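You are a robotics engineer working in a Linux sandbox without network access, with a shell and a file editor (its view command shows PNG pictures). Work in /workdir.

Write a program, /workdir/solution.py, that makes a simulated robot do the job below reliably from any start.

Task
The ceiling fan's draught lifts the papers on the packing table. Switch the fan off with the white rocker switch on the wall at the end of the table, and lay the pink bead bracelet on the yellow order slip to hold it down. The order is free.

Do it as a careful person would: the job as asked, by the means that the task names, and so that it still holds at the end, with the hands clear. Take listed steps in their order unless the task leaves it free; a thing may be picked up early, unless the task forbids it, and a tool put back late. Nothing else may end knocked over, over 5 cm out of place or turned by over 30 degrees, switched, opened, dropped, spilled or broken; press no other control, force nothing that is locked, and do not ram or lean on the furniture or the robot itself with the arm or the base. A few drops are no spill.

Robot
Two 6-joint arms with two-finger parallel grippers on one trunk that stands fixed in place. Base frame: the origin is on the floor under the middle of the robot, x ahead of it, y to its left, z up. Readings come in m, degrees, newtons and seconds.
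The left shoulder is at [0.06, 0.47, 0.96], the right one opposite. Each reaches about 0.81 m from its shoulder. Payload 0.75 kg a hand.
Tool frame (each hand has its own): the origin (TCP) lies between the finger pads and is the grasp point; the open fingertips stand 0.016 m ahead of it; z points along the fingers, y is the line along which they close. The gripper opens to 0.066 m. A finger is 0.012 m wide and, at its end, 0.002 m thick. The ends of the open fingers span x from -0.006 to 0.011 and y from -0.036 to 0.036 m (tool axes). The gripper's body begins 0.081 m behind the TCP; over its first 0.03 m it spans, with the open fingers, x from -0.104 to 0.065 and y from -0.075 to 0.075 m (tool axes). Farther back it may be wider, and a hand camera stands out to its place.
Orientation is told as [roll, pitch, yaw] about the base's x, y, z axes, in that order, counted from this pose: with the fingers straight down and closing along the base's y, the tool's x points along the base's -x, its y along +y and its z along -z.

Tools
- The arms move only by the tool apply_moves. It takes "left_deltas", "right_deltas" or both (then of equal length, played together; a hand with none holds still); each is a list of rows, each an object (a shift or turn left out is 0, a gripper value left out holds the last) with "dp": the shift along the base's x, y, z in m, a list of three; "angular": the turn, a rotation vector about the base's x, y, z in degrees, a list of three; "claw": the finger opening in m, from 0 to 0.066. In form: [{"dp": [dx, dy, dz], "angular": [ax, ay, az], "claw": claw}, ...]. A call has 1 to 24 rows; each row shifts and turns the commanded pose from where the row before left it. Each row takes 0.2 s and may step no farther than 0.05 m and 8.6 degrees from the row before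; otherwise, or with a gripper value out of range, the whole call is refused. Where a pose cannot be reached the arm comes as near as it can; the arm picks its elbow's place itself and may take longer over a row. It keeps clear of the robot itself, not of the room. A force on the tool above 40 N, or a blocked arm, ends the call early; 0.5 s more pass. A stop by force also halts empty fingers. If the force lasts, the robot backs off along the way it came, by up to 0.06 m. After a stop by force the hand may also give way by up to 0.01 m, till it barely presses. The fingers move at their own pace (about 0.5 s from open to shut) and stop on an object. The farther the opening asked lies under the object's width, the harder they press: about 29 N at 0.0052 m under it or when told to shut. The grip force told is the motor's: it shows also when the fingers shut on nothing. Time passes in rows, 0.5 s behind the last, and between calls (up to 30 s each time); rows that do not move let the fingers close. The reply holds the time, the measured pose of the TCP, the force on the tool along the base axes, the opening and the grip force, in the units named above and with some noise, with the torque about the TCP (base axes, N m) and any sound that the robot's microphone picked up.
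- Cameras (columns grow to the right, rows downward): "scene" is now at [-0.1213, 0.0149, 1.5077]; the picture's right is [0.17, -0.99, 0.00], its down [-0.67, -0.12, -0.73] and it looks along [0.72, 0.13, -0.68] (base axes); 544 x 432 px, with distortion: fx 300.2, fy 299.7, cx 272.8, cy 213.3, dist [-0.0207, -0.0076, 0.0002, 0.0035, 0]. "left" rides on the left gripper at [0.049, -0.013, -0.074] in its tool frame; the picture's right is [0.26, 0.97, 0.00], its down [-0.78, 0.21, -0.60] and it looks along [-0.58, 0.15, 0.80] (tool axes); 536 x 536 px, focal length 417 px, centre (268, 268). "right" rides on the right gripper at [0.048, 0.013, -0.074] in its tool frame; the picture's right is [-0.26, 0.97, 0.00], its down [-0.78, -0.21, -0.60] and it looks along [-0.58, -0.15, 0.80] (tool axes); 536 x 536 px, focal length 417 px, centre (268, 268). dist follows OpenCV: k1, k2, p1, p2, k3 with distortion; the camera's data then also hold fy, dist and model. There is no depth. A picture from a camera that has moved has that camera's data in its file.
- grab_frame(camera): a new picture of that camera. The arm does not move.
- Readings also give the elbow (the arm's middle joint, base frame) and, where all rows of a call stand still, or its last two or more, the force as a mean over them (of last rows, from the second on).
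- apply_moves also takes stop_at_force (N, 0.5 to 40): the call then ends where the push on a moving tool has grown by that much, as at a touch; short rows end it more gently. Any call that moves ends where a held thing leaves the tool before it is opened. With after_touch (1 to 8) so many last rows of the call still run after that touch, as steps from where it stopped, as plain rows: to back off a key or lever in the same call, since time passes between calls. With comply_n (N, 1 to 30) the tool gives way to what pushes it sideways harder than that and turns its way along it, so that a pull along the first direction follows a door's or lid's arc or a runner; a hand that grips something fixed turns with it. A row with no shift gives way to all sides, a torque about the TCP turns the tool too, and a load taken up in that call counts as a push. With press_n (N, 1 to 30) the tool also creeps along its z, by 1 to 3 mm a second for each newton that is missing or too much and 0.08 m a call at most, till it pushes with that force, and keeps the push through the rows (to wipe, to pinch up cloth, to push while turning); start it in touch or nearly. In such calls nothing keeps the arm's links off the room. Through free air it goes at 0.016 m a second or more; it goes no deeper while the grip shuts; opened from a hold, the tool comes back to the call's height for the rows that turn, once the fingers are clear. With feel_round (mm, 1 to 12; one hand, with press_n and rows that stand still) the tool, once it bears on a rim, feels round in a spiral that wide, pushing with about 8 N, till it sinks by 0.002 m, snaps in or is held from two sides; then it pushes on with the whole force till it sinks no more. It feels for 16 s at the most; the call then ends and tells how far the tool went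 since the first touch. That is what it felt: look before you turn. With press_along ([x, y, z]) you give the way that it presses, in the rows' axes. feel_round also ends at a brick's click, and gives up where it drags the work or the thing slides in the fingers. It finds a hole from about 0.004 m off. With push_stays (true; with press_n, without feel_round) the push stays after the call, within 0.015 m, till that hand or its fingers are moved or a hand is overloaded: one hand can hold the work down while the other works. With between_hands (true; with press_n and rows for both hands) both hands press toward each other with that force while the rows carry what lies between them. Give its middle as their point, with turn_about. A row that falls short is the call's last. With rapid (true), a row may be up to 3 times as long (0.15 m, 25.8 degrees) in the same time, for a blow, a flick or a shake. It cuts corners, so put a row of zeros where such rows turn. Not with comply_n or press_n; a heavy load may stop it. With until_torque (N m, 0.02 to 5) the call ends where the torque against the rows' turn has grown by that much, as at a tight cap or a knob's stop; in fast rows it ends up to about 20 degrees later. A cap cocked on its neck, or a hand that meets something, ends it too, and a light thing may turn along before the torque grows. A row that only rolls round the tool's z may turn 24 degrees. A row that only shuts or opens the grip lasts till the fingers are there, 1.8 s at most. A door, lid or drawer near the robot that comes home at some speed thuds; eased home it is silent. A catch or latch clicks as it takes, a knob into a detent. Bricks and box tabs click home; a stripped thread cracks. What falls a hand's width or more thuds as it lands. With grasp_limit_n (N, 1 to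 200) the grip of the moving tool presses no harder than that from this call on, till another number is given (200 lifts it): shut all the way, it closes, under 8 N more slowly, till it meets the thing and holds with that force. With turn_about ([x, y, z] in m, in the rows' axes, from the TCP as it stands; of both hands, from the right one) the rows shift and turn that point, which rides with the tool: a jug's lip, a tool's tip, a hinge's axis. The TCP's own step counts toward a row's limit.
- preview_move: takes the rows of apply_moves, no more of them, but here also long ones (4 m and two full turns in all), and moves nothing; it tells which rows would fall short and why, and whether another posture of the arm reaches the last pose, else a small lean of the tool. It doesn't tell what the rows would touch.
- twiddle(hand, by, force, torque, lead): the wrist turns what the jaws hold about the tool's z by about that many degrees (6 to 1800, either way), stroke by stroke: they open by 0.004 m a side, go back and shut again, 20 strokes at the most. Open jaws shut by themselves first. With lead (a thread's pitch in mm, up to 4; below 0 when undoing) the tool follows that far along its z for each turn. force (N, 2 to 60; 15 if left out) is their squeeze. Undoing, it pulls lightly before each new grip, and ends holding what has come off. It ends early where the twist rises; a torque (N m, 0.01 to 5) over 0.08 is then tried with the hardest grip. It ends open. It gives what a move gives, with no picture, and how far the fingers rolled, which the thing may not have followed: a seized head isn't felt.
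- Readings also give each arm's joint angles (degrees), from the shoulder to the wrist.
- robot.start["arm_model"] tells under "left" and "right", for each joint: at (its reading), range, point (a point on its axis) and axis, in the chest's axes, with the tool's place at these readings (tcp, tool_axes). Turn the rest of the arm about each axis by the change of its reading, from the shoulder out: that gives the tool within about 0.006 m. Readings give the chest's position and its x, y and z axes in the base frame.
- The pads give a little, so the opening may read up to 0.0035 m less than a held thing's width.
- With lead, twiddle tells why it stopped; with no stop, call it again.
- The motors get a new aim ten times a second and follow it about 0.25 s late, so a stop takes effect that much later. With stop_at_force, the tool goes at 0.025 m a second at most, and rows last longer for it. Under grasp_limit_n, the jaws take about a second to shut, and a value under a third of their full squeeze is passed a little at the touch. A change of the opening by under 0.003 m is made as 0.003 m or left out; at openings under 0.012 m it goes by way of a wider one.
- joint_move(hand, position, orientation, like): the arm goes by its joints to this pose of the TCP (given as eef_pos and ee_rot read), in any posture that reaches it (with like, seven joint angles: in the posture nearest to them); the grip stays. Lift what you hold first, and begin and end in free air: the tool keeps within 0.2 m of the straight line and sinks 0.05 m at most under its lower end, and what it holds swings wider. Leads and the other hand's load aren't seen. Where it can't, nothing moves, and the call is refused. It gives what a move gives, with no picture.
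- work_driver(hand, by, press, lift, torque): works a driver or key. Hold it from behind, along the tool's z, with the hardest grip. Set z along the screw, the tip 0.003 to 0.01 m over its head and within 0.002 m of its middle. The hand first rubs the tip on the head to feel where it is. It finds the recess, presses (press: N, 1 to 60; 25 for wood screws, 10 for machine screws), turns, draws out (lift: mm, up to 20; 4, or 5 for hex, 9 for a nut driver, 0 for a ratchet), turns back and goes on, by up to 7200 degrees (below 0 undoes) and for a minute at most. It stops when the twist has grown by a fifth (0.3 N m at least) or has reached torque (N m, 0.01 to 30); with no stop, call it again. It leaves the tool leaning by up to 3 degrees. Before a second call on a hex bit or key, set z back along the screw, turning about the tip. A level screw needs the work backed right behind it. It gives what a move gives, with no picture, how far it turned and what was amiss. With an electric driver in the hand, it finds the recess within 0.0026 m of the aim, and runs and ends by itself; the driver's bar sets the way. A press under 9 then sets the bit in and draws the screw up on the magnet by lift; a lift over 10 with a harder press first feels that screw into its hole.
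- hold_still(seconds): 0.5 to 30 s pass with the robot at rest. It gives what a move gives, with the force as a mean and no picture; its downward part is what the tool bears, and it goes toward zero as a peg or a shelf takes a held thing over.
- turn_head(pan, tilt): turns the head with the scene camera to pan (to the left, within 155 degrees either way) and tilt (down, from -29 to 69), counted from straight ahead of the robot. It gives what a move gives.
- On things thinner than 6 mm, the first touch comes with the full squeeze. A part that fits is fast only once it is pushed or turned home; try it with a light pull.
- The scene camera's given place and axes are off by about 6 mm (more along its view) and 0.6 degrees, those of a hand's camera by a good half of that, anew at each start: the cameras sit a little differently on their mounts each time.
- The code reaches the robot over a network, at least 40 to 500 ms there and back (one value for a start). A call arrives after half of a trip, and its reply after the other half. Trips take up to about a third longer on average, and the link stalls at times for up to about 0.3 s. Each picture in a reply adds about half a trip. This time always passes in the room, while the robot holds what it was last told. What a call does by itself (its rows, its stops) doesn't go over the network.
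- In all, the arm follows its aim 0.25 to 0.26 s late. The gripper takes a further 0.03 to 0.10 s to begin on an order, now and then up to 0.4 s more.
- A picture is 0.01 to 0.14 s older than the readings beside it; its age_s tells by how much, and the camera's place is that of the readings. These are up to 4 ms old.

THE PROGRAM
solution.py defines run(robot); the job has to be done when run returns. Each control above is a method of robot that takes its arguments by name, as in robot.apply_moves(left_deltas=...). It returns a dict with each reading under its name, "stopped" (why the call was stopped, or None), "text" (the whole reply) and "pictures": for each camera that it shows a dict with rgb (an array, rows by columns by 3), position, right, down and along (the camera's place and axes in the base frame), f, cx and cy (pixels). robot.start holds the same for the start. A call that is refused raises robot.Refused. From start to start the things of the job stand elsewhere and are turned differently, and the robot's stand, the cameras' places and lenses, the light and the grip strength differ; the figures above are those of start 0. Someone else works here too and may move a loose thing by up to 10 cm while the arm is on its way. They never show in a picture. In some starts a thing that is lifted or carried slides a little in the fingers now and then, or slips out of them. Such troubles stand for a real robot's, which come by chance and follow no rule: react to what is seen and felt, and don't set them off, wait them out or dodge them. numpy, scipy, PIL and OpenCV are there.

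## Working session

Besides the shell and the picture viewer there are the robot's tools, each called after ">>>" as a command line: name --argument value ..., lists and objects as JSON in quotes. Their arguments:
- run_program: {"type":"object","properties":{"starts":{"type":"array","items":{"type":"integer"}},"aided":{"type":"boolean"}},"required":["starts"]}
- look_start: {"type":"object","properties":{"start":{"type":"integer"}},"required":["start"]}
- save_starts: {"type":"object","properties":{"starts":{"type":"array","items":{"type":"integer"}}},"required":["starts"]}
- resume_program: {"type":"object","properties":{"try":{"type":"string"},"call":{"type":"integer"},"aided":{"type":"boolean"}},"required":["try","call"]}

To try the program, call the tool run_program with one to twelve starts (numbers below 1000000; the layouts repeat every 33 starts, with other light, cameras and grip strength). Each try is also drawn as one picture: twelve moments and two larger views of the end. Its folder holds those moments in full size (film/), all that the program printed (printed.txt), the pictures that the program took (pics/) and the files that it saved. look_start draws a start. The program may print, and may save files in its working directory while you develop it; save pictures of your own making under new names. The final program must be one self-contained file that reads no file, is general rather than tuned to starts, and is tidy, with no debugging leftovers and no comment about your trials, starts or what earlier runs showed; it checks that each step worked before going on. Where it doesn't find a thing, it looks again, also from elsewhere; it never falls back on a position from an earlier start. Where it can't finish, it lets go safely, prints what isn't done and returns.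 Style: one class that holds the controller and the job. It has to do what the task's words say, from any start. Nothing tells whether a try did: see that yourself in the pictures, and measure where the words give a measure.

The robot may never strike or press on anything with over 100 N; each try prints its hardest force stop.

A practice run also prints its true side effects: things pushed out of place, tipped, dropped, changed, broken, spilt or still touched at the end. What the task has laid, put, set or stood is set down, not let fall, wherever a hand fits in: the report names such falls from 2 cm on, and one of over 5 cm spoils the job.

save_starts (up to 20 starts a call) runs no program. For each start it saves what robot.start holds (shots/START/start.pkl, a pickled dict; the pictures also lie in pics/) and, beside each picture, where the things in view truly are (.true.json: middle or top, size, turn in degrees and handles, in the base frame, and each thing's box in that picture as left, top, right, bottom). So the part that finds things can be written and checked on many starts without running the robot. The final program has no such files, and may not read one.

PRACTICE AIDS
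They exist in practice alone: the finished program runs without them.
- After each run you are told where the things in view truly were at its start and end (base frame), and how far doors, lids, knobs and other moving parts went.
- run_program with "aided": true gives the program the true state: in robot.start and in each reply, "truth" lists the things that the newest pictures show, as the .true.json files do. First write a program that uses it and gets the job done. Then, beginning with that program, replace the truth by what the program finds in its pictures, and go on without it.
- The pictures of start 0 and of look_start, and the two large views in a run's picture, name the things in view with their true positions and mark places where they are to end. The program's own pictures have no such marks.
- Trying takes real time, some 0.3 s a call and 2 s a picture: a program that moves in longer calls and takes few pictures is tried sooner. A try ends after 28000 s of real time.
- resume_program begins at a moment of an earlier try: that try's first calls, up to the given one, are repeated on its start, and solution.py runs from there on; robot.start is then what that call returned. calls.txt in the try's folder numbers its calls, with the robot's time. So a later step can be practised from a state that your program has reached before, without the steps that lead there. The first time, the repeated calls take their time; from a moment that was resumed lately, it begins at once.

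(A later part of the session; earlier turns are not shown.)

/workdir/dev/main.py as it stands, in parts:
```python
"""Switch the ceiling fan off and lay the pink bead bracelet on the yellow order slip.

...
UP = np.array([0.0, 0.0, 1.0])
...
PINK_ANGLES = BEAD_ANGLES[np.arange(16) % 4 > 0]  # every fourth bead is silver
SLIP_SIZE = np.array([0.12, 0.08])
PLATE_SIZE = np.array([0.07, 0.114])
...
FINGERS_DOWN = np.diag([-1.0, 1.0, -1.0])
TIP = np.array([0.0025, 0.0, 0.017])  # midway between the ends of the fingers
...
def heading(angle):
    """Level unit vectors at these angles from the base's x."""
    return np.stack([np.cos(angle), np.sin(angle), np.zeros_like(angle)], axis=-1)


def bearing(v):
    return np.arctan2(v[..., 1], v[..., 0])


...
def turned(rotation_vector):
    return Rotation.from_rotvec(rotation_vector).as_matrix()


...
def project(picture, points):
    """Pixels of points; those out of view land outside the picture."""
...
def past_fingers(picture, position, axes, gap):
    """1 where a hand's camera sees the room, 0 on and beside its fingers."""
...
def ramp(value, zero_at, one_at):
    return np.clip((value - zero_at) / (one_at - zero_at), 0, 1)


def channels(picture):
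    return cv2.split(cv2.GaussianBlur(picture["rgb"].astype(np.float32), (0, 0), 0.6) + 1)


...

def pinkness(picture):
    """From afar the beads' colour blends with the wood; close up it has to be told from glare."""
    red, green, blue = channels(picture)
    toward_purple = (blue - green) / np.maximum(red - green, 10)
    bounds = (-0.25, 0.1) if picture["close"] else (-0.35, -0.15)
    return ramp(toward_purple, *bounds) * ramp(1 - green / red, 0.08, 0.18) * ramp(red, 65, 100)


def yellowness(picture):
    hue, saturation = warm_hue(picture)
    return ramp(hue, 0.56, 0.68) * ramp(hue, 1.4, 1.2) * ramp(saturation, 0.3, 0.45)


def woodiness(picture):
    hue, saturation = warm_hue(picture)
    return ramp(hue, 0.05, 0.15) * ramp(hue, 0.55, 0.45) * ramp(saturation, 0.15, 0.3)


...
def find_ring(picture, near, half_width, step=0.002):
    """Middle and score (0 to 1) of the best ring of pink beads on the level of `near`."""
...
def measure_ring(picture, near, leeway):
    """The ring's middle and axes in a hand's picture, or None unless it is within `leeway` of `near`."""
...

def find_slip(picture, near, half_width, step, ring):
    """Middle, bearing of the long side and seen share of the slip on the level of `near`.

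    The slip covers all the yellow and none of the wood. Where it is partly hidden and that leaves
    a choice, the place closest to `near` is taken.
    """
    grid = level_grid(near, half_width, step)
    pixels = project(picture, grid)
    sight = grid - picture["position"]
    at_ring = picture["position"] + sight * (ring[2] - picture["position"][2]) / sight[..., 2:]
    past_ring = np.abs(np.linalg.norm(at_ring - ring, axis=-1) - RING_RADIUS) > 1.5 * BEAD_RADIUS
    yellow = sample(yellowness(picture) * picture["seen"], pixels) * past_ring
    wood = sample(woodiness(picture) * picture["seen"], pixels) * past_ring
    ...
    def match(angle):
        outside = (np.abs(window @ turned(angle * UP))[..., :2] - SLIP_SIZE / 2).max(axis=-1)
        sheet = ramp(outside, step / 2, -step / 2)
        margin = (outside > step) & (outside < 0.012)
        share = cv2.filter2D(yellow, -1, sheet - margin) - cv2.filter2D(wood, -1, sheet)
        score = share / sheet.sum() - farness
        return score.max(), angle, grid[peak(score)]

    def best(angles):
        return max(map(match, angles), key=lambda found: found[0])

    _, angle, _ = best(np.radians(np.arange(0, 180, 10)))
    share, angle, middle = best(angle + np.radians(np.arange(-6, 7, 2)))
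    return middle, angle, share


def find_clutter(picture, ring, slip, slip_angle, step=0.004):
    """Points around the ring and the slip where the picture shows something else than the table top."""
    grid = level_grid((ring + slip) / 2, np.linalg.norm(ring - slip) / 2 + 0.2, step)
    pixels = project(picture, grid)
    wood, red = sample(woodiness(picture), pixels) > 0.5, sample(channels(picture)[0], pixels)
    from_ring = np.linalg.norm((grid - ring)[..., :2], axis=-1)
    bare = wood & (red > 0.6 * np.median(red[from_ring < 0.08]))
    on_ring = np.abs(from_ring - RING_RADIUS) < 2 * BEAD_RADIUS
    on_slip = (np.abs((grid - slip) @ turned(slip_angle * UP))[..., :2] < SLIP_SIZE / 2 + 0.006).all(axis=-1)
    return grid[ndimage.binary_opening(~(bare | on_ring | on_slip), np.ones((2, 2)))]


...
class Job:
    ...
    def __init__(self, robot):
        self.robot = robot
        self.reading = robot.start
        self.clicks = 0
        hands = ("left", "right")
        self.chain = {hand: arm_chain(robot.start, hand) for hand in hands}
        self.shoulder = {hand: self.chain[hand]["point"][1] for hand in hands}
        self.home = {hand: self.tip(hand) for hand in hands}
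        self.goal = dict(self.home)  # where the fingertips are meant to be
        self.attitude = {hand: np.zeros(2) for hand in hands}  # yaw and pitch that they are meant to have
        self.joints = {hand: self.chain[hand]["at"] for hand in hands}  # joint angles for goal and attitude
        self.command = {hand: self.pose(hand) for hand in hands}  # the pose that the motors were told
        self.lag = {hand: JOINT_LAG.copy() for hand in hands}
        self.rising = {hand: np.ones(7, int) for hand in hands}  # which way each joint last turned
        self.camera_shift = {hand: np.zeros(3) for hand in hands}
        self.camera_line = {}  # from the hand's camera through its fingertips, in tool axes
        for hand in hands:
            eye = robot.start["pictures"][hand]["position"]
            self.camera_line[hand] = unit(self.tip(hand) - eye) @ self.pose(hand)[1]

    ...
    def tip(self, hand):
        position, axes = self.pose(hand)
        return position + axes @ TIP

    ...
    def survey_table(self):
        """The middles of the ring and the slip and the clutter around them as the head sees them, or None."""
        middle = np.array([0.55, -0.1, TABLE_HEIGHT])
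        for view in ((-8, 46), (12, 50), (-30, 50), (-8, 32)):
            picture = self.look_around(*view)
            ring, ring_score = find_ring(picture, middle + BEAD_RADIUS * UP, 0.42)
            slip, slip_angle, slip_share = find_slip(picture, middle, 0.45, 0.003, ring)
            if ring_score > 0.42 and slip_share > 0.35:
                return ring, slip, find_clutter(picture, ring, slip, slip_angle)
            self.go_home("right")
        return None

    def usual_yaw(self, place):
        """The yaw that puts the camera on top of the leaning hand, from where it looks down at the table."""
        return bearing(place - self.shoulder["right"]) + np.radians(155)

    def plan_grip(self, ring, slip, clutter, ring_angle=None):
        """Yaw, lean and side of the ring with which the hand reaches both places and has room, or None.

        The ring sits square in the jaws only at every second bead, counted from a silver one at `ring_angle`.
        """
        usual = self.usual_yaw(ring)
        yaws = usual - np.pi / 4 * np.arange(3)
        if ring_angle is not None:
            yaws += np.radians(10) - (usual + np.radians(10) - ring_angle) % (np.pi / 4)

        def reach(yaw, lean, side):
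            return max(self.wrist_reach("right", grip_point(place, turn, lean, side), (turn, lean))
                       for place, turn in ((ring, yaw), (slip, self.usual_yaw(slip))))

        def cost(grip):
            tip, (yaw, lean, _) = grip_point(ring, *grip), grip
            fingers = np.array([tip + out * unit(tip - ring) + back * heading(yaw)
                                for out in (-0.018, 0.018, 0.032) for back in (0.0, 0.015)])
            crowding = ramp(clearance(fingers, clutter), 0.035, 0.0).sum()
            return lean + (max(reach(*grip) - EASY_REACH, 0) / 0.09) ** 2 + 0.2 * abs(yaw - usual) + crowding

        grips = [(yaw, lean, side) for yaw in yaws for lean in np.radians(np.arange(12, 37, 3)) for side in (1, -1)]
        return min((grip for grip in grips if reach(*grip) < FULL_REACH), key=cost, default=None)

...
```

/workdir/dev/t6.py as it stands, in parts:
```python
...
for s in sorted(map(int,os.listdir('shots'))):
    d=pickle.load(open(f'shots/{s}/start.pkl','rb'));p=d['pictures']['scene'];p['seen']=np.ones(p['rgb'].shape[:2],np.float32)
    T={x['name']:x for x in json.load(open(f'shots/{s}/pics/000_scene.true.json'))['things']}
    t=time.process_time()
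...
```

```bash
cd /workdir; cat > dev/t9.py <<'E'
import sys,os,pickle,json,glob; sys.path.insert(0,'dev')
from main import *
np.set_printoptions(precision=1,suppress=True,linewidth=200)
for f in sorted(sum([glob.glob(f'runs/{a}*/log.pkl') for a in sys.argv[1:]],[])):
    L=pickle.load(open(f,'rb'))
    for i,(c,p,r,T,cs) in enumerate(L):
        if c!='right' or r['right_eef_pos'][2]>0.8: continue
        g=r['right_finger_gap']
        if g>0.03 and r['right_eef_pos'][2]>0.79: continue
        pos=np.array(r['right_eef_pos']);ax=Rotation.from_euler('xyz',r['right_ee_rot'],degrees=True).as_matrix()@FINGERS_DOWN
        p=dict(p,close=True);p['position']=p['position']+ax@cs['right'];p['seen']=past_fingers(p,pos,ax,g)
        B=T['bead bracelet'];tip=pos+ax@TIP
        m=measure_ring(p,np.append(tip[:2],tip[2]+.004 if g<.03 else tip[2]-.012),.1)
        if not m: print(f,i,'none');continue
        cen,A=m;close=bearing(ax[:,1]);d=tip-cen
        if d@ax[:,1]<0: close+=np.pi
        print(f[5:-8],i,'gap %.1f'%(g*1e3),'close-yaw %.0f'%((np.degrees(close)-B['yaw'])%360),'silver-yaw %.0f'%((np.degrees(bearing(A[:,0]))-B['yaw']+45)%90-45),'close-silver %.0f'%((np.degrees(close-bearing(A[:,0]))+20)%90-20),'radial %.1f tang %.1f z %.1f'%(d@heading(close)*1e3,d@heading(close+np.pi/2)*1e3,d[2]*1e3),'lean %.0f'%np.degrees(np.arccos(-ax[2,2])))
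E
python3 dev/t9.py 008 009
```

```text
008_start1 10 gap 34.0 close-yaw 157 silver-yaw -1 close-silver 68 radial 30.1 tang 0.4 z 10.2 lean 14
008_start1 11 gap 10.9 close-yaw 180 silver-yaw -1 close-silver 1 radial 32.8 tang -8.6 z 4.6 lean 14
008_start1 12 gap 10.9 close-yaw 180 silver-yaw -1 close-silver 1 radial 33.4 tang -8.9 z 6.7 lean 14
009_start0 10 gap 33.9 close-yaw 4 silver-yaw 3 close-silver 1 radial 32.9 tang 0.6 z 10.1 lean 30
009_start0 11 gap 10.9 close-yaw 2 silver-yaw 5 close-silver -3 radial 32.4 tang 0.9 z 5.0 lean 30
009_start1 10 gap 34.0 close-yaw 135 silver-yaw -1 close-silver 46 radial 29.6 tang -1.5 z 10.3 lean 18
009_start1 11 gap 10.9 close-yaw 119 silver-yaw 0 close-silver 28 radial 33.6 tang 5.9 z 3.5 lean 18
009_start1 12 gap 10.9 close-yaw 119 silver-yaw 1 close-silver 29 radial 33.6 tang 6.1 z 3.5 lean 18
009_start2 10 gap 34.0 close-yaw 359 silver-yaw -1 close-silver -0 radial 34.1 tang 3.5 z 10.1 lean 12
009_start2 11 gap 10.8 close-yaw 358 silver-yaw -2 close-silver 0 radial 33.0 tang 1.7 z 0.8 lean 11
009_start2 12 gap 10.8 close-yaw 358 silver-yaw -2 close-silver 0 radial 33.3 tang 1.7 z 1.0 lean 11
009_start2 13 gap 10.8 close-yaw 358 silver-yaw -2 close-silver 0 radial 33.6 tang 1.9 z 1.1 lean 12
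009_start3 10 gap 34.0 close-yaw 134 silver-yaw -2 close-silver 45 radial 30.6 tang 2.1 z 12.8 lean 30
009_start3 11 gap 11.5 close-yaw 121 silver-yaw 2 close-silver 30 radial 34.5 tang 5.9 z 11.7 lean 30
009_start3 12 gap 11.4 close-yaw 122 silver-yaw 3 close-silver 28 radial 34.1 tang 5.8 z 10.9 lean 30
009_start4 13 gap 34.0 close-yaw 135 silver-yaw -1 close-silver 46 radial 33.6 tang 1.1 z 9.6 lean 12
009_start4 14 gap 11.8 close-yaw 124 silver-yaw -0 close-silver 34 radial 35.7 tang 7.4 z 4.4 lean 12
009_start4 15 gap 11.8 close-yaw 124 silver-yaw -1 close-silver 34 radial 35.3 tang 8.0 z 1.0 lean 12
009_start5 10 gap 34.1 close-yaw 269 silver-yaw -1 close-silver -0 radial 31.7 tang -2.2 z 10.4 lean 18
009_start5 11 gap 15.9 close-yaw 266 silver-yaw -0 close-silver -3 radial 33.9 tang 3.8 z -3.5 lean 17
009_start5 12 gap 15.9 close-yaw 266 silver-yaw 1 close-silver -5 radial 34.4 tang 4.0 z -3.2 lean 18
009_start6 10 gap 33.9 close-yaw 266 silver-yaw -4 close-silver 0 radial 34.8 tang 0.3 z 9.5 lean 12
009_start6 11 gap 15.6 close-yaw 266 silver-yaw -3 close-silver -1 radial 34.2 tang 2.8 z -3.5 lean 12
009_start7 10 gap 34.0 close-yaw 88 silver-yaw -1 close-silver -0 radial 30.4 tang 2.8 z 13.5 lean 30
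009_start7 11 gap 16.2 close-yaw 84 silver-yaw 0 close-silver -7 radial 32.7 tang 3.8 z -4.1 lean 30
009_start7 12 gap 16.2 close-yaw 83 silver-yaw -1 close-silver -6 radial 32.9 tang 4.1 z -3.3 lean 30
```

```bash
cd /workdir; cat > dev/t8.py <<'E'
import sys,os,pickle,json,time,glob; sys.path.insert(0,'dev')
import main
from main import *
np.set_printoptions(precision=2,suppress=True,linewidth=200)
D=[];E=[]
for s in sorted(map(int,os.listdir('shots'))):
    d=pickle.load(open(f'shots/{s}/start.pkl','rb'));p=d['pictures']['scene']
    T={x['name']:x for x in json.load(open(f'shots/{s}/pics/000_scene.true.json'))['things']}
    D.append((s,p,T))
for f in sorted(glob.glob('runs/00[89]*/log.pkl')+glob.glob('runs/01*/log.pkl')):
    for c,p,r,T,cs in pickle.load(open(f,'rb')):
        if c=='scene' and T and np.linalg.norm(np.subtract(T['bead bracelet']['centre'],T['order slip']['centre']))<.02: E.append((f,p,T)); break
def mk(lo,hi):
    def f(picture):
        red, green, blue = channels(picture)
        t = (blue - green) / np.maximum(red - green, 10)
        return ramp(t, lo, hi) * ramp(1 - green / red, 0.08, 0.18) * ramp(red, 65, 100)
    return f
def old(lo,hi,a=.08,b=.18):
  def f(picture):
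    red, green, blue = channels(picture)
    return ramp(blue/green,lo,hi)* ramp(1 - green / red, a, b) * ramp(red, 65, 100)
  return f
if __name__=='__main__':
  for name,f in [('-.35,-.15',mk(-.35,-.15)),('.7 1',old(.7,1)),('.6 .9',old(.6,.9)),('.65 .85',old(.65,.85)),('.6 .8',old(.6,.8)),('.65 .8',old(.65,.8)),('.65 .8 loose',old(.65,.8,.05,.15))]:
    main.pinkness=f
    for S in (D,E):
      o=[]
      for s,p,T in S:
        p['seen']=np.ones(p['rgb'].shape[:2],np.float32)
        c,sc=find_ring(p,np.array(T['bead bracelet']['centre']),.04)
        cv2.circle(p['seen'],tuple(map(int,project(p,c))),14,0,-1)
        fa=find_ring(p,np.array([.55,-.1,.756]),.42)[1]
        o.append([np.linalg.norm((c-T['bead bracelet']['centre'])[:2])*1000,sc,fa,sc-fa])
      o=np.array(o);print(name,len(o),o.mean(0),o.min(0),o.max(0))
E
python3 dev/t8.py
```

```text
-.35,-.15 60 [9.39 0.87 0.3  0.58] [0.   0.74 0.22 0.45] [21.54  0.95  0.35  0.7 ]
-.35,-.15 9 [33.96  0.04  0.31 -0.27] [ 2.    0.    0.29 -0.34] [56.57  0.15  0.35 -0.14]
.7 1 60 [9.52 0.84 0.28 0.55] [0.   0.61 0.21 0.36] [23.41  0.96  0.34  0.73]
.7 1 9 [14.06  0.11  0.3  -0.19] [ 2.    0.02  0.26 -0.27] [22.09  0.29  0.34 -0.02]
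.6 .9 60 [9.51 0.93 0.28 0.66] [0.   0.79 0.21 0.53] [23.41  0.99  0.33  0.76]
.6 .9 9 [14.47  0.35  0.26  0.09] [ 2.    0.2   0.25 -0.06] [22.36  0.59  0.3   0.33]
.65 .85 60 [9.48 0.98 0.3  0.68] [0.   0.88 0.25 0.58] [23.41  1.    0.36  0.74]
.65 .85 9 [14.22  0.31  0.29  0.02] [ 2.    0.12  0.27 -0.16] [22.09  0.62  0.33  0.34]
.6 .8 60 [9.54 0.93 0.3  0.63] [0.   0.68 0.25 0.37] [23.41  1.    0.37  0.73]
.6 .8 9 [14.45  0.51  0.3   0.21] [2.   0.3  0.29 0.01] [22.36  0.78  0.33  0.48]
.65 .8 60 [9.45 0.97 0.31 0.66] [0.   0.84 0.25 0.51] [23.41  1.    0.37  0.73]
.65 .8 9 [14.   0.4  0.3  0.1] [ 2.    0.16  0.28 -0.11] [22.09  0.74  0.34  0.45]
.65 .8 loose 60 [9.45 0.97 0.31 0.66] [0.   0.84 0.25 0.49] [23.41  1.    0.37  0.72]
.65 .8 loose 9 [14.   0.4  0.3  0.1] [ 2.    0.16  0.28 -0.14] [22.09  0.74  0.33  0.46]
```

```bash
cd /workdir; cat > dev/t10.py <<'E'
import sys; sys.path.insert(0,'dev')
from t8 import *
def bh(k,lo,hi):
  def f(picture):
    red, green, blue = channels(picture)
    y=cv2.morphologyEx(yellowness(picture),cv2.MORPH_CLOSE,cv2.getStructuringElement(cv2.MORPH_ELLIPSE,(k,k)))
    return ramp(blue/green+lo*y,.65,.85)* ramp(1 - green / red, .08,.18) * ramp(red, 65, 100)
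  return f
def rel(k,lo,hi):
  def f(picture):
    red, green, blue = channels(picture)
    _,g,b=cv2.split(cv2.medianBlur(picture['rgb'],k)+1.)
    return ramp(blue/green-b/g,lo,hi)* ramp(1 - green / red, .08,.18) * ramp(red, 65, 100)
  return f
for name,f in [('bh21 .2',bh(21,.2,0)),('bh21 .25',bh(21,.25,0)),('rel15',rel(15,.05,.2)),('rel11',rel(11,.05,.2)),('rel15 .15',rel(15,.05,.15))]:
    main.pinkness=f
    for S in (D,E):
      o=[]
      for s,p,T in S:
        p['seen']=np.ones(p['rgb'].shape[:2],np.float32)
        c,sc=find_ring(p,np.array(T['bead bracelet']['centre']),.04)
        sl,_,sh=find_slip(p,np.array([.55,-.1,.75]),.45,.003,c)
        cv2.circle(p['seen'],tuple(map(int,project(p,c))),14,0,-1)
        fa=find_ring(p,np.array([.55,-.1,.756]),.42)[1]
        o.append([np.linalg.norm((c-sl-T['bead bracelet']['centre']+T['order slip']['centre'])[:2])*1000,sc,fa,sc-fa,sh])
      o=np.array(o);print(name,len(o),o.mean(0),o.min(0),o.max(0))
E
python3 dev/t10.py
```

```text
bh21 .2 60 [3.11 0.98 0.3  0.68 0.92] [0.   0.88 0.25 0.58 0.86] [8.25 1.   0.36 0.74 0.97]
bh21 .2 9 [1.77 0.74 0.29 0.45 0.44] [1.   0.67 0.27 0.36 0.36] [3.   0.84 0.33 0.56 0.53]
bh21 .25 60 [3.11 0.98 0.3  0.68 0.92] [0.   0.88 0.25 0.58 0.86] [8.25 1.   0.36 0.74 0.97]
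bh21 .25 9 [1.77 0.58 0.29 0.29 0.44] [1.   0.44 0.27 0.15 0.36] [3.   0.72 0.33 0.42 0.53]
rel15 60 [3.17 0.96 0.36 0.6  0.92] [0.   0.87 0.32 0.49 0.86] [8.25 0.99 0.44 0.67 0.97]
rel15 9 [1.65 0.75 0.35 0.4  0.44] [1.   0.58 0.31 0.2  0.37] [3.   0.86 0.38 0.55 0.53]
rel11 60 [3.09 0.98 0.3  0.67 0.92] [0.   0.89 0.25 0.54 0.86] [8.25 1.   0.46 0.74 0.97]
rel11 9 [1.63 0.74 0.27 0.47 0.44] [1.   0.6  0.24 0.31 0.37] [3.   0.84 0.32 0.57 0.53]
rel15 .15 60 [3.17 0.94 0.39 0.56 0.92] [0.   0.83 0.34 0.43 0.86] [8.25 0.99 0.47 0.63 0.97]
rel15 .15 9 [1.79 0.85 0.38 0.47 0.44] [1.   0.74 0.35 0.35 0.36] [3.   0.91 0.43 0.55 0.53]
```

```bash
cd /workdir; python3 - <<'E'
s=open('dev/main.py').read()
a=s.index('def pinkness(picture):'); b=s.index('def yellowness(picture):')
s=s[:a]+s[b:]
s=s.replace('''def woodiness(picture):''','''def pinkness(picture):
    """Close up, the beads have to be told from glare. From afar, they blend with the wood or the slip."""
    red, green, blue = channels(picture)
    if picture["close"]:
        bluish = ramp((blue - green) / np.maximum(red - green, 10), -0.25, 0.1)
    else:
        disc = cv2.getStructuringElement(cv2.MORPH_ELLIPSE, (21, 21))
        amid_yellow = cv2.morphologyEx(yellowness(picture), cv2.MORPH_CLOSE, disc)
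        bluish = ramp(blue / green + 0.19 * amid_yellow, 0.65, 0.85)
    return bluish * ramp(1 - green / red, 0.08, 0.18) * ramp(red, 65, 100)


def woodiness(picture):''')
s=s.replace('''def find_slip(picture, near, half_width, step, ring):''','''def beyond_slip(offsets, angle):
    """How far points, given from the slip's middle, lie beyond its edge."""
    return (np.abs(offsets @ turned(angle * UP))[..., :2] - SLIP_SIZE / 2).max(axis=-1)


def find_slip(picture, near, half_width, step, ring):''')
s=s.replace('''        outside = (np.abs(window @ turned(angle * UP))[..., :2] - SLIP_SIZE / 2).max(axis=-1)
''','''        outside = beyond_slip(window, angle)
''')
s=s.replace('''    return middle, angle, share
''','''    return middle, angle, share / past_ring[beyond_slip(grid - middle, angle) < 0].mean()
''')
s=s.replace('''    on_slip = (np.abs((grid - slip) @ turned(slip_angle * UP))[..., :2] < SLIP_SIZE / 2 + 0.006).all(axis=-1)
''','''    on_slip = beyond_slip(grid - slip, slip_angle) < 0.006
''')
s=s.replace('''The slip covers all the yellow and none of the wood. Where it is partly hidden and that leaves
    a choice, the place closest to `near` is taken.''','''The slip covers all the yellow and none of the wood. Where the ring or the fingers hide so much
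    of it that this leaves a choice, the place closest to `near` is taken.''')
s=s.replace('''        The ring sits square in the jaws only at every second bead, counted from a silver one at `ring_angle`.
        """
        usual = self.usual_yaw(ring)
        yaws = usual - np.pi / 4 * np.arange(3)
        if ring_angle is not None:
            yaws += np.radians(10) - (usual + np.radians(10) - ring_angle) % (np.pi / 4)
''','''        Given the bearing of a silver bead, the jaws close along a line on which the ring seats firmly.
        """
        usual = self.usual_yaw(ring)
        yaws = usual - SEAT_SPACING * np.arange(4)
        if ring_angle is not None:
            yaws += (ring_angle - usual) % SEAT_SPACING - SEAT_SPACING / 2
''')
s=s.replace('''SLIP_SIZE = np''','''SEAT_SPACING = np.radians(30)  # between firm grips on the ring; a silver bead lies midway between two
SLIP_SIZE = np''',1)
s=s.replace("+ np.radians(155)","+ np.radians(153)").replace("ring_score > 0.42 and slip_share > 0.35","ring_score > 0.45 and slip_share > 0.38")
open('dev/main.py','w').write(s)
E
cat dev/main.py dev/spy.py > solution.py
```

```text
(no output)
```

>>> run_program --starts '[8,9,10,11,12,13,14,15,16,17,18,19]' --aided true

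```text
start 8: the program ran to its end; ended at 81 s after 47 calls; force stops 0; side effects: none; picture: runs/010_start8/film.png
truly, at the start (base frame, m): fan wall switch middle [0.63, 0.418, 1.2], slid to -0.0 (shut 0.0, open 0.002); bead bracelet middle [0.39, -0.051, 0.756], turned -136.0 degrees; order slip middle [0.583, -0.166, 0.75], turned -45.0 degrees; hall door middle [0.263, 0.829, 0.999], turned to 0.0 degrees (shut 0.0, open 100.0)
truly, at the end (base frame, m): fan wall switch middle [0.63, 0.418, 1.2], slid to -0.0 (shut 0.0, open 0.002); bead bracelet middle [0.584, -0.17, 0.757], turned -143.0 degrees; order slip middle [0.583, -0.166, 0.75], turned -45.0 degrees; hall door middle [0.263, 0.829, 0.999], turned to 0.0 degrees (shut 0.0, open 100.0); gift box middle [0.648, 0.191, 1.235], turned -45.0 degrees
truly, parts that move: fan wall switch slides from 0 (shut) to 2 (open) mm: -0 at the start, -0 to 2.5 on the way, -0 at the end; hall door turns from 0 (shut) to 100 (open) degrees: 0 at the start, 0 to 0 on the way, 0 at the end; eyelet press lever turns from 0 (shut) to 50 (open) degrees: -0 at the start, -0 to -0 on the way, -0 at the end; eyelet press ram slides from 0 (shut) to 55 (open) mm: -0 at the start, -0 to -0 on the way, -0 at the end; seal embosser handle turns from 0 (shut) to 18 (open) degrees: -0 at the start, -0 to -0 on the way, -0 at the end
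Fmax 35 picks 1 | !!heard: click DIMMING 0.498 The fan is off. The bracelet lies on the slip.

start 9: the program ran to its end; ended at 82 s after 59 calls; force stops 0; side effects: none; picture: runs/010_start9/film.png
truly, at the start (base frame, m): fan wall switch middle [0.701, 0.348, 1.2], slid to -0.0 (shut 0.0, open 0.002); bead bracelet middle [0.463, -0.103, 0.756], turned 164.0 degrees; order slip middle [0.654, -0.237, 0.75], turned -45.0 degrees; hall door middle [0.333, 0.759, 0.999], turned to 0.0 degrees (shut 0.0, open 100.0)
truly, at the end (base frame, m): fan wall switch middle [0.701, 0.348, 1.2], slid to -0.0 (shut 0.0, open 0.002); bead bracelet middle [0.654, -0.239, 0.757], turned 162.0 degrees; order slip middle [0.654, -0.237, 0.75], turned -45.0 degrees; hall door middle [0.333, 0.759, 0.999], turned to 0.0 degrees (shut 0.0, open 100.0)
truly, parts that move: fan wall switch slides from 0 (shut) to 2 (open) mm: -0 at the start, -0 to 1.2 on the way, -0 at the end; hall door turns from 0 (shut) to 100 (open) degrees: 0 at the start, 0 to 0 on the way, 0 at the end; eyelet press lever turns from 0 (shut) to 50 (open) degrees: -0 at the start, -0 to -0 on the way, -0 at the end; eyelet press ram slides from 0 (shut) to 55 (open) mm: -0 at the start, -0 to -0 on the way, -0 at the end; bracelet drawer slides from 0 (shut) to 392 (open) mm: 0 at the start, 0 to 0 on the way, 0 at the end; seal embosser handle turns from 0 (shut) to 18 (open) degrees: -0 at the start, -0 to -0 on the way, -0 at the end
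Fmax 27 picks 2 | !!heard: click DIMMING 0.551 The fan is off. The bracelet lies on the slip.

start 10: the program ran to its end; ended at 76 s after 49 calls; force stops 0; side effects: none; picture: runs/010_start10/film.png
truly, at the start (base frame, m): fan wall switch middle [0.701, 0.348, 1.2], slid to -0.0 (shut 0.0, open 0.002); bead bracelet middle [0.479, -0.095, 0.756], turned 52.0 degrees; order slip middle [0.654, -0.237, 0.75], turned -45.0 degrees; hall door middle [0.333, 0.759, 0.999], turned to 0.0 degrees (shut 0.0, open 100.0)
truly, at the end (base frame, m): fan wall switch middle [0.701, 0.348, 1.2], slid to -0.0 (shut 0.0, open 0.002); bead bracelet middle [0.652, -0.235, 0.757], turned 41.0 degrees; order slip middle [0.654, -0.237, 0.75], turned -45.0 degrees; hall door middle [0.333, 0.759, 0.999], turned to 0.0 degrees (shut 0.0, open 100.0)
truly, parts that move: fan wall switch slides from 0 (shut) to 2 (open) mm: -0 at the start, -0 to 1.4 on the way, -0 at the end; hall door turns from 0 (shut) to 100 (open) degrees: 0 at the start, 0 to 0 on the way, 0 at the end; eyelet press lever turns from 0 (shut) to 50 (open) degrees: -0 at the start, -0 to -0 on the way, -0 at the end; eyelet press ram slides from 0 (shut) to 55 (open) mm: -0 at the start, -0 to -0 on the way, -0 at the end; bracelet drawer slides from 0 (shut) to 392 (open) mm: 0 at the start, 0 to 0 on the way, 0 at the end; seal embosser handle turns from 0 (shut) to 18 (open) degrees: -0 at the start, -0 to -0 on the way, -0 at the end
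Fmax 29 picks 1 | !!heard: click DIMMING 0.479 The fan is off. The bracelet lies on the slip.

start 11: the program ran to its end; ended at 101 s after 60 calls; force stops 0; side effects: none; picture: runs/010_start11/film.png
truly, at the start (base frame, m): fan wall switch middle [0.595, 0.383, 1.2], slid to -0.0 (shut 0.0, open 0.002); bead bracelet middle [0.395, -0.04, 0.756], turned -93.0 degrees; order slip middle [0.548, -0.202, 0.75], turned -45.0 degrees; hall door middle [0.227, 0.794, 0.999], turned to 0.0 degrees (shut 0.0, open 100.0); gift box middle [0.613, 0.156, 1.235], turned -45.0 degrees
truly, at the end (base frame, m): fan wall switch middle [0.595, 0.383, 1.2], slid to -0.0 (shut 0.0, open 0.002); bead bracelet middle [0.548, -0.208, 0.757], turned -85.0 degrees; order slip middle [0.547, -0.203, 0.75], turned -45.0 degrees; hall door middle [0.227, 0.794, 0.999], turned to 0.0 degrees (shut 0.0, open 100.0); gift box middle [0.613, 0.156, 1.235], turned -45.0 degrees
truly, parts that move: fan wall switch slides from 0 (shut) to 2 (open) mm: -0 at the start, -0 to 1.3 on the way, -0 at the end; hall door turns from 0 (shut) to 100 (open) degrees: 0 at the start, 0 to 0 on the way, 0 at the end; eyelet press lever turns from 0 (shut) to 50 (open) degrees: -0 at the start, -0 to -0 on the way, -0 at the end; eyelet press ram slides from 0 (shut) to 55 (open) mm: -0 at the start, -0 to -0 on the way, -0 at the end; seal embosser handle turns from 0 (shut) to 18 (open) degrees: -0 at the start, -0 to -0 on the way, -0 at the end
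Fmax 21 picks 2 | !!heard: click DIMMING 0.603 The fan is off. The bracelet lies on the slip.

start 12: the program ran to its end; ended at 86 s after 59 calls; force stops 0; side effects: none; picture: runs/010_start12/film.png
truly, at the start (base frame, m): fan wall switch middle [0.701, 0.348, 1.2], slid to -0.0 (shut 0.0, open 0.002); bead bracelet middle [0.46, -0.091, 0.756], turned 97.0 degrees; order slip middle [0.654, -0.237, 0.75], turned -45.0 degrees; hall door middle [0.333, 0.759, 0.999], turned to 0.0 degrees (shut 0.0, open 100.0)
truly, at the end (base frame, m): fan wall switch middle [0.701, 0.348, 1.2], slid to -0.0 (shut 0.0, open 0.002); bead bracelet middle [0.652, -0.239, 0.757], turned 82.0 degrees; order slip middle [0.654, -0.237, 0.75], turned -45.0 degrees; hall door middle [0.333, 0.759, 0.999], turned to 0.0 degrees (shut 0.0, open 100.0)
truly, parts that move: fan wall switch slides from 0 (shut) to 2 (open) mm: -0 at the start, -0 to 1.3 on the way, -0 at the end; hall door turns from 0 (shut) to 100 (open) degrees: 0 at the start, 0 to 0 on the way, 0 at the end; eyelet press lever turns from 0 (shut) to 50 (open) degrees: -0 at the start, -0 to -0 on the way, -0 at the end; eyelet press ram slides from 0 (shut) to 55 (open) mm: -0 at the start, -0 to -0 on the way, -0 at the end; bracelet drawer slides from 0 (shut) to 392 (open) mm: 0 at the start, 0 to 0 on the way, 0 at the end; seal embosser handle turns from 0 (shut) to 18 (open) degrees: -0 at the start, -0 to -0 on the way, -0 at the end
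Fmax 30 picks 2 | !!heard: click DIMMING 0.505 The fan is off. The bracelet lies on the slip.

start 13: the program ran to its end; ended at 74 s after 51 calls; force stops 0; side effects: none; picture: runs/010_start13/film.png
truly, at the start (base frame, m): fan wall switch middle [0.666, 0.383, 1.2], slid to -0.0 (shut 0.0, open 0.002); bead bracelet middle [0.494, 0.012, 0.756], turned -8.0 degrees; order slip middle [0.619, -0.202, 0.75], turned -45.0 degrees; hall door middle [0.298, 0.794, 0.999], turned to 0.0 degrees (shut 0.0, open 100.0)
truly, at the end (base frame, m): fan wall switch middle [0.666, 0.383, 1.2], slid to -0.0 (shut 0.0, open 0.002); bead bracelet middle [0.616, -0.208, 0.757], turned -30.0 degrees; order slip middle [0.617, -0.199, 0.75], turned -45.0 degrees; hall door middle [0.298, 0.794, 0.999], turned to 0.0 degrees (shut 0.0, open 100.0)
truly, parts that move: fan wall switch slides from 0 (shut) to 2 (open) mm: -0 at the start, -0 to 1.1 on the way, -0 at the end; hall door turns from 0 (shut) to 100 (open) degrees: 0 at the start, 0 to 0 on the way, 0 at the end; eyelet press lever turns from 0 (shut) to 50 (open) degrees: -0 at the start, -0 to -0 on the way, -0 at the end; eyelet press ram slides from 0 (shut) to 55 (open) mm: -0 at the start, -0 to -0 on the way, -0 at the end; seal embosser handle turns from 0 (shut) to 18 (open) degrees: -0 at the start, -0 to -0 on the way, -0 at the end
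Fmax 31 picks 1 | !!heard: click DIMMING 0.442 The fan is off. The bracelet lies on the slip.

start 14: the program ran to its end; ended at 91 s after 58 calls; force stops 0; side effects: none; picture: runs/010_start14/film.png
truly, at the start (base frame, m): fan wall switch middle [0.701, 0.348, 1.2], slid to -0.0 (shut 0.0, open 0.002); bead bracelet middle [0.471, -0.146, 0.756], turned 109.0 degrees; order slip middle [0.654, -0.237, 0.75], turned -45.0 degrees; hall door middle [0.333, 0.759, 0.999], turned to 0.0 degrees (shut 0.0, open 100.0)
truly, at the end (base frame, m): fan wall switch middle [0.701, 0.348, 1.2], slid to -0.0 (shut 0.0, open 0.002); bead bracelet middle [0.652, -0.241, 0.757], turned 100.0 degrees; order slip middle [0.654, -0.237, 0.75], turned -45.0 degrees; hall door middle [0.333, 0.759, 0.999], turned to 0.0 degrees (shut 0.0, open 100.0)
truly, parts that move: fan wall switch slides from 0 (shut) to 2 (open) mm: -0 at the start, -0 to 1.3 on the way, -0 at the end; hall door turns from 0 (shut) to 100 (open) degrees: 0 at the start, 0 to 0 on the way, 0 at the end; eyelet press lever turns from 0 (shut) to 50 (open) degrees: -0 at the start, -0 to -0 on the way, -0 at the end; eyelet press ram slides from 0 (shut) to 55 (open) mm: -0 at the start, -0 to -0 on the way, -0 at the end; bracelet drawer slides from 0 (shut) to 392 (open) mm: 0 at the start, 0 to 0 on the way, 0 at the end; seal embosser handle turns from 0 (shut) to 18 (open) degrees: -0 at the start, -0 to -0 on the way, -0 at the end
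Fmax 29 picks 1 | !!heard: click DIMMING 0.413 The fan is off. The bracelet lies on the slip.

start 15: the program ran to its end; ended at 115 s after 75 calls; force stops 0; side effects: none; picture: runs/010_start15/film.png
truly, at the start (base frame, m): fan wall switch middle [0.63, 0.348, 1.2], slid to -0.0 (shut 0.0, open 0.002); bead bracelet middle [0.446, -0.06, 0.756], turned -123.0 degrees; order slip middle [0.583, -0.237, 0.75], turned -45.0 degrees; hall door middle [0.263, 0.759, 0.999], turned to 0.0 degrees (shut 0.0, open 100.0)
truly, at the end (base frame, m): fan wall switch middle [0.63, 0.348, 1.2], slid to -0.0 (shut 0.0, open 0.002); bead bracelet middle [0.585, -0.239, 0.757], turned -152.0 degrees; order slip middle [0.584, -0.235, 0.75], turned -45.0 degrees; hall door middle [0.263, 0.759, 0.999], turned to 0.0 degrees (shut 0.0, open 100.0)
truly, parts that move: fan wall switch slides from 0 (shut) to 2 (open) mm: -0 at the start, -0 to 1.4 on the way, -0 at the end; hall door turns from 0 (shut) to 100 (open) degrees: 0 at the start, 0 to 0 on the way, 0 at the end; eyelet press lever turns from 0 (shut) to 50 (open) degrees: -0 at the start, -0 to -0 on the way, -0 at the end; eyelet press ram slides from 0 (shut) to 55 (open) mm: -0 at the start, -0 to -0 on the way, -0 at the end; seal embosser handle turns from 0 (shut) to 18 (open) degrees: -0 at the start, -0 to -0 on the way, -0 at the end
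Fmax 25 picks 3 | !!heard: click !!stopped in row 5 (right hand): the held thing left the tool; the commande DIMMING 0.425 The fan is off. The bracelet lies on the slip.

start 16: the program ran to its end; ended at 81 s after 49 calls; force stops 0; side effects: none; picture: runs/010_start16/film.png
truly, at the start (base frame, m): fan wall switch middle [0.63, 0.418, 1.2], slid to -0.0 (shut 0.0, open 0.002); bead bracelet middle [0.472, 0.045, 0.756], turned 37.0 degrees; order slip middle [0.583, -0.166, 0.75], turned -45.0 degrees; hall door middle [0.263, 0.829, 0.999], turned to 0.0 degrees (shut 0.0, open 100.0)
truly, at the end (base frame, m): fan wall switch middle [0.63, 0.418, 1.2], slid to -0.0 (shut 0.0, open 0.002); bead bracelet middle [0.587, -0.169, 0.757], turned 33.0 degrees; order slip middle [0.581, -0.168, 0.75], turned -45.0 degrees; hall door middle [0.263, 0.829, 0.999], turned to 0.0 degrees (shut 0.0, open 100.0)
truly, parts that move: fan wall switch slides from 0 (shut) to 2 (open) mm: -0 at the start, -0 to 1.3 on the way, -0 at the end; hall door turns from 0 (shut) to 100 (open) degrees: 0 at the start, 0 to 0 on the way, 0 at the end; eyelet press lever turns from 0 (shut) to 50 (open) degrees: -0 at the start, -0 to -0 on the way, -0 at the end; eyelet press ram slides from 0 (shut) to 55 (open) mm: -0 at the start, -0 to -0 on the way, -0 at the end; seal embosser handle turns from 0 (shut) to 18 (open) degrees: -0 at the start, -0 to -0 on the way, -0 at the end
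Fmax 32 picks 1 | !!heard: click DIMMING 0.435 The fan is off. The bracelet lies on the slip.

start 17: the program ran to its end; ended at 74 s after 49 calls; force stops 0; side effects: none; picture: runs/010_start17/film.png
truly, at the start (base frame, m): fan wall switch middle [0.63, 0.348, 1.2], slid to -0.0 (shut 0.0, open 0.002); bead bracelet middle [0.396, -0.072, 0.756], turned -135.0 degrees; order slip middle [0.583, -0.237, 0.75], turned -45.0 degrees; hall door middle [0.263, 0.759, 0.999], turned to 0.0 degrees (shut 0.0, open 100.0)
truly, at the end (base frame, m): fan wall switch middle [0.63, 0.348, 1.2], slid to -0.0 (shut 0.0, open 0.002); bead bracelet middle [0.585, -0.242, 0.757], turned -148.0 degrees; order slip middle [0.583, -0.237, 0.75], turned -45.0 degrees; hall door middle [0.263, 0.759, 0.999], turned to 0.0 degrees (shut 0.0, open 100.0)
truly, parts that move: fan wall switch slides from 0 (shut) to 2 (open) mm: -0 at the start, -0 to 1.6 on the way, -0 at the end; hall door turns from 0 (shut) to 100 (open) degrees: 0 at the start, 0 to 0 on the way, 0 at the end; eyelet press lever turns from 0 (shut) to 50 (open) degrees: -0 at the start, -0 to -0 on the way, -0 at the end; eyelet press ram slides from 0 (shut) to 55 (open) mm: -0 at the start, -0 to -0 on the way, -0 at the end; seal embosser handle turns from 0 (shut) to 18 (open) degrees: -0 at the start, -0 to -0 on the way, -0 at the end
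Fmax 22 picks 1 | !!heard: click DIMMING 0.555 The fan is off. The bracelet lies on the slip.

start 18: the program ran to its end; ended at 81 s after 48 calls; force stops 0; side effects: none; picture: runs/010_start18/film.png
truly, at the start (base frame, m): fan wall switch middle [0.63, 0.348, 1.2], slid to -0.0 (shut 0.0, open 0.002); bead bracelet middle [0.44, -0.105, 0.756], turned 46.0 degrees; order slip middle [0.583, -0.237, 0.75], turned -45.0 degrees; hall door middle [0.263, 0.759, 0.999], turned to 0.0 degrees (shut 0.0, open 100.0)
truly, at the end (base frame, m): fan wall switch middle [0.63, 0.348, 1.2], slid to -0.0 (shut 0.0, open 0.002); bead bracelet middle [0.582, -0.239, 0.757], turned 29.0 degrees; order slip middle [0.584, -0.236, 0.75], turned -45.0 degrees; hall door middle [0.263, 0.759, 0.999], turned to 0.0 degrees (shut 0.0, open 100.0)
truly, parts that move: fan wall switch slides from 0 (shut) to 2 (open) mm: -0 at the start, -0 to 1.3 on the way, -0 at the end; hall door turns from 0 (shut) to 100 (open) degrees: 0 at the start, 0 to 0 on the way, 0 at the end; eyelet press lever turns from 0 (shut) to 50 (open) degrees: -0 at the start, -0 to -0 on the way, -0 at the end; eyelet press ram slides from 0 (shut) to 55 (open) mm: -0 at the start, -0 to -0 on the way, -0 at the end; seal embosser handle turns from 0 (shut) to 18 (open) degrees: -0 at the start, -0 to -0 on the way, -0 at the end
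Fmax 23 picks 1 | !!heard: click DIMMING 0.463 The fan is off. The bracelet lies on the slip.

start 19: the program ran to its end; ended at 83 s after 50 calls; force stops 0; side effects: none; picture: runs/010_start19/film.png
truly, at the start (base frame, m): fan wall switch middle [0.701, 0.348, 1.2], slid to -0.0 (shut 0.0, open 0.002); bead bracelet middle [0.472, -0.12, 0.756], turned 170.0 degrees; order slip middle [0.654, -0.237, 0.75], turned -45.0 degrees; hall door middle [0.333, 0.759, 0.999], turned to 0.0 degrees (shut 0.0, open 100.0)
truly, at the end (base frame, m): fan wall switch middle [0.701, 0.348, 1.2], slid to -0.0 (shut 0.0, open 0.002); bead bracelet middle [0.65, -0.242, 0.757], turned 148.0 degrees; order slip middle [0.657, -0.235, 0.75], turned -45.0 degrees; hall door middle [0.333, 0.759, 0.999], turned to 0.0 degrees (shut 0.0, open 100.0)
truly, parts that move: fan wall switch slides from 0 (shut) to 2 (open) mm: -0 at the start, -0 to 1.3 on the way, -0 at the end; hall door turns from 0 (shut) to 100 (open) degrees: 0 at the start, 0 to 0 on the way, 0 at the end; eyelet press lever turns from 0 (shut) to 50 (open) degrees: -0 at the start, -0 to -0 on the way, -0 at the end; eyelet press ram slides from 0 (shut) to 55 (open) mm: -0 at the start, -0 to -0 on the way, -0 at the end; bracelet drawer slides from 0 (shut) to 392 (open) mm: 0 at the start, 0 to 0 on the way, 0 at the end; seal embosser handle turns from 0 (shut) to 18 (open) degrees: -0 at the start, -0 to -0 on the way, -0 at the end
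Fmax 27 picks 1 | !!heard: click DIMMING 0.523 The fan is off. The bracelet lies on the slip.
```

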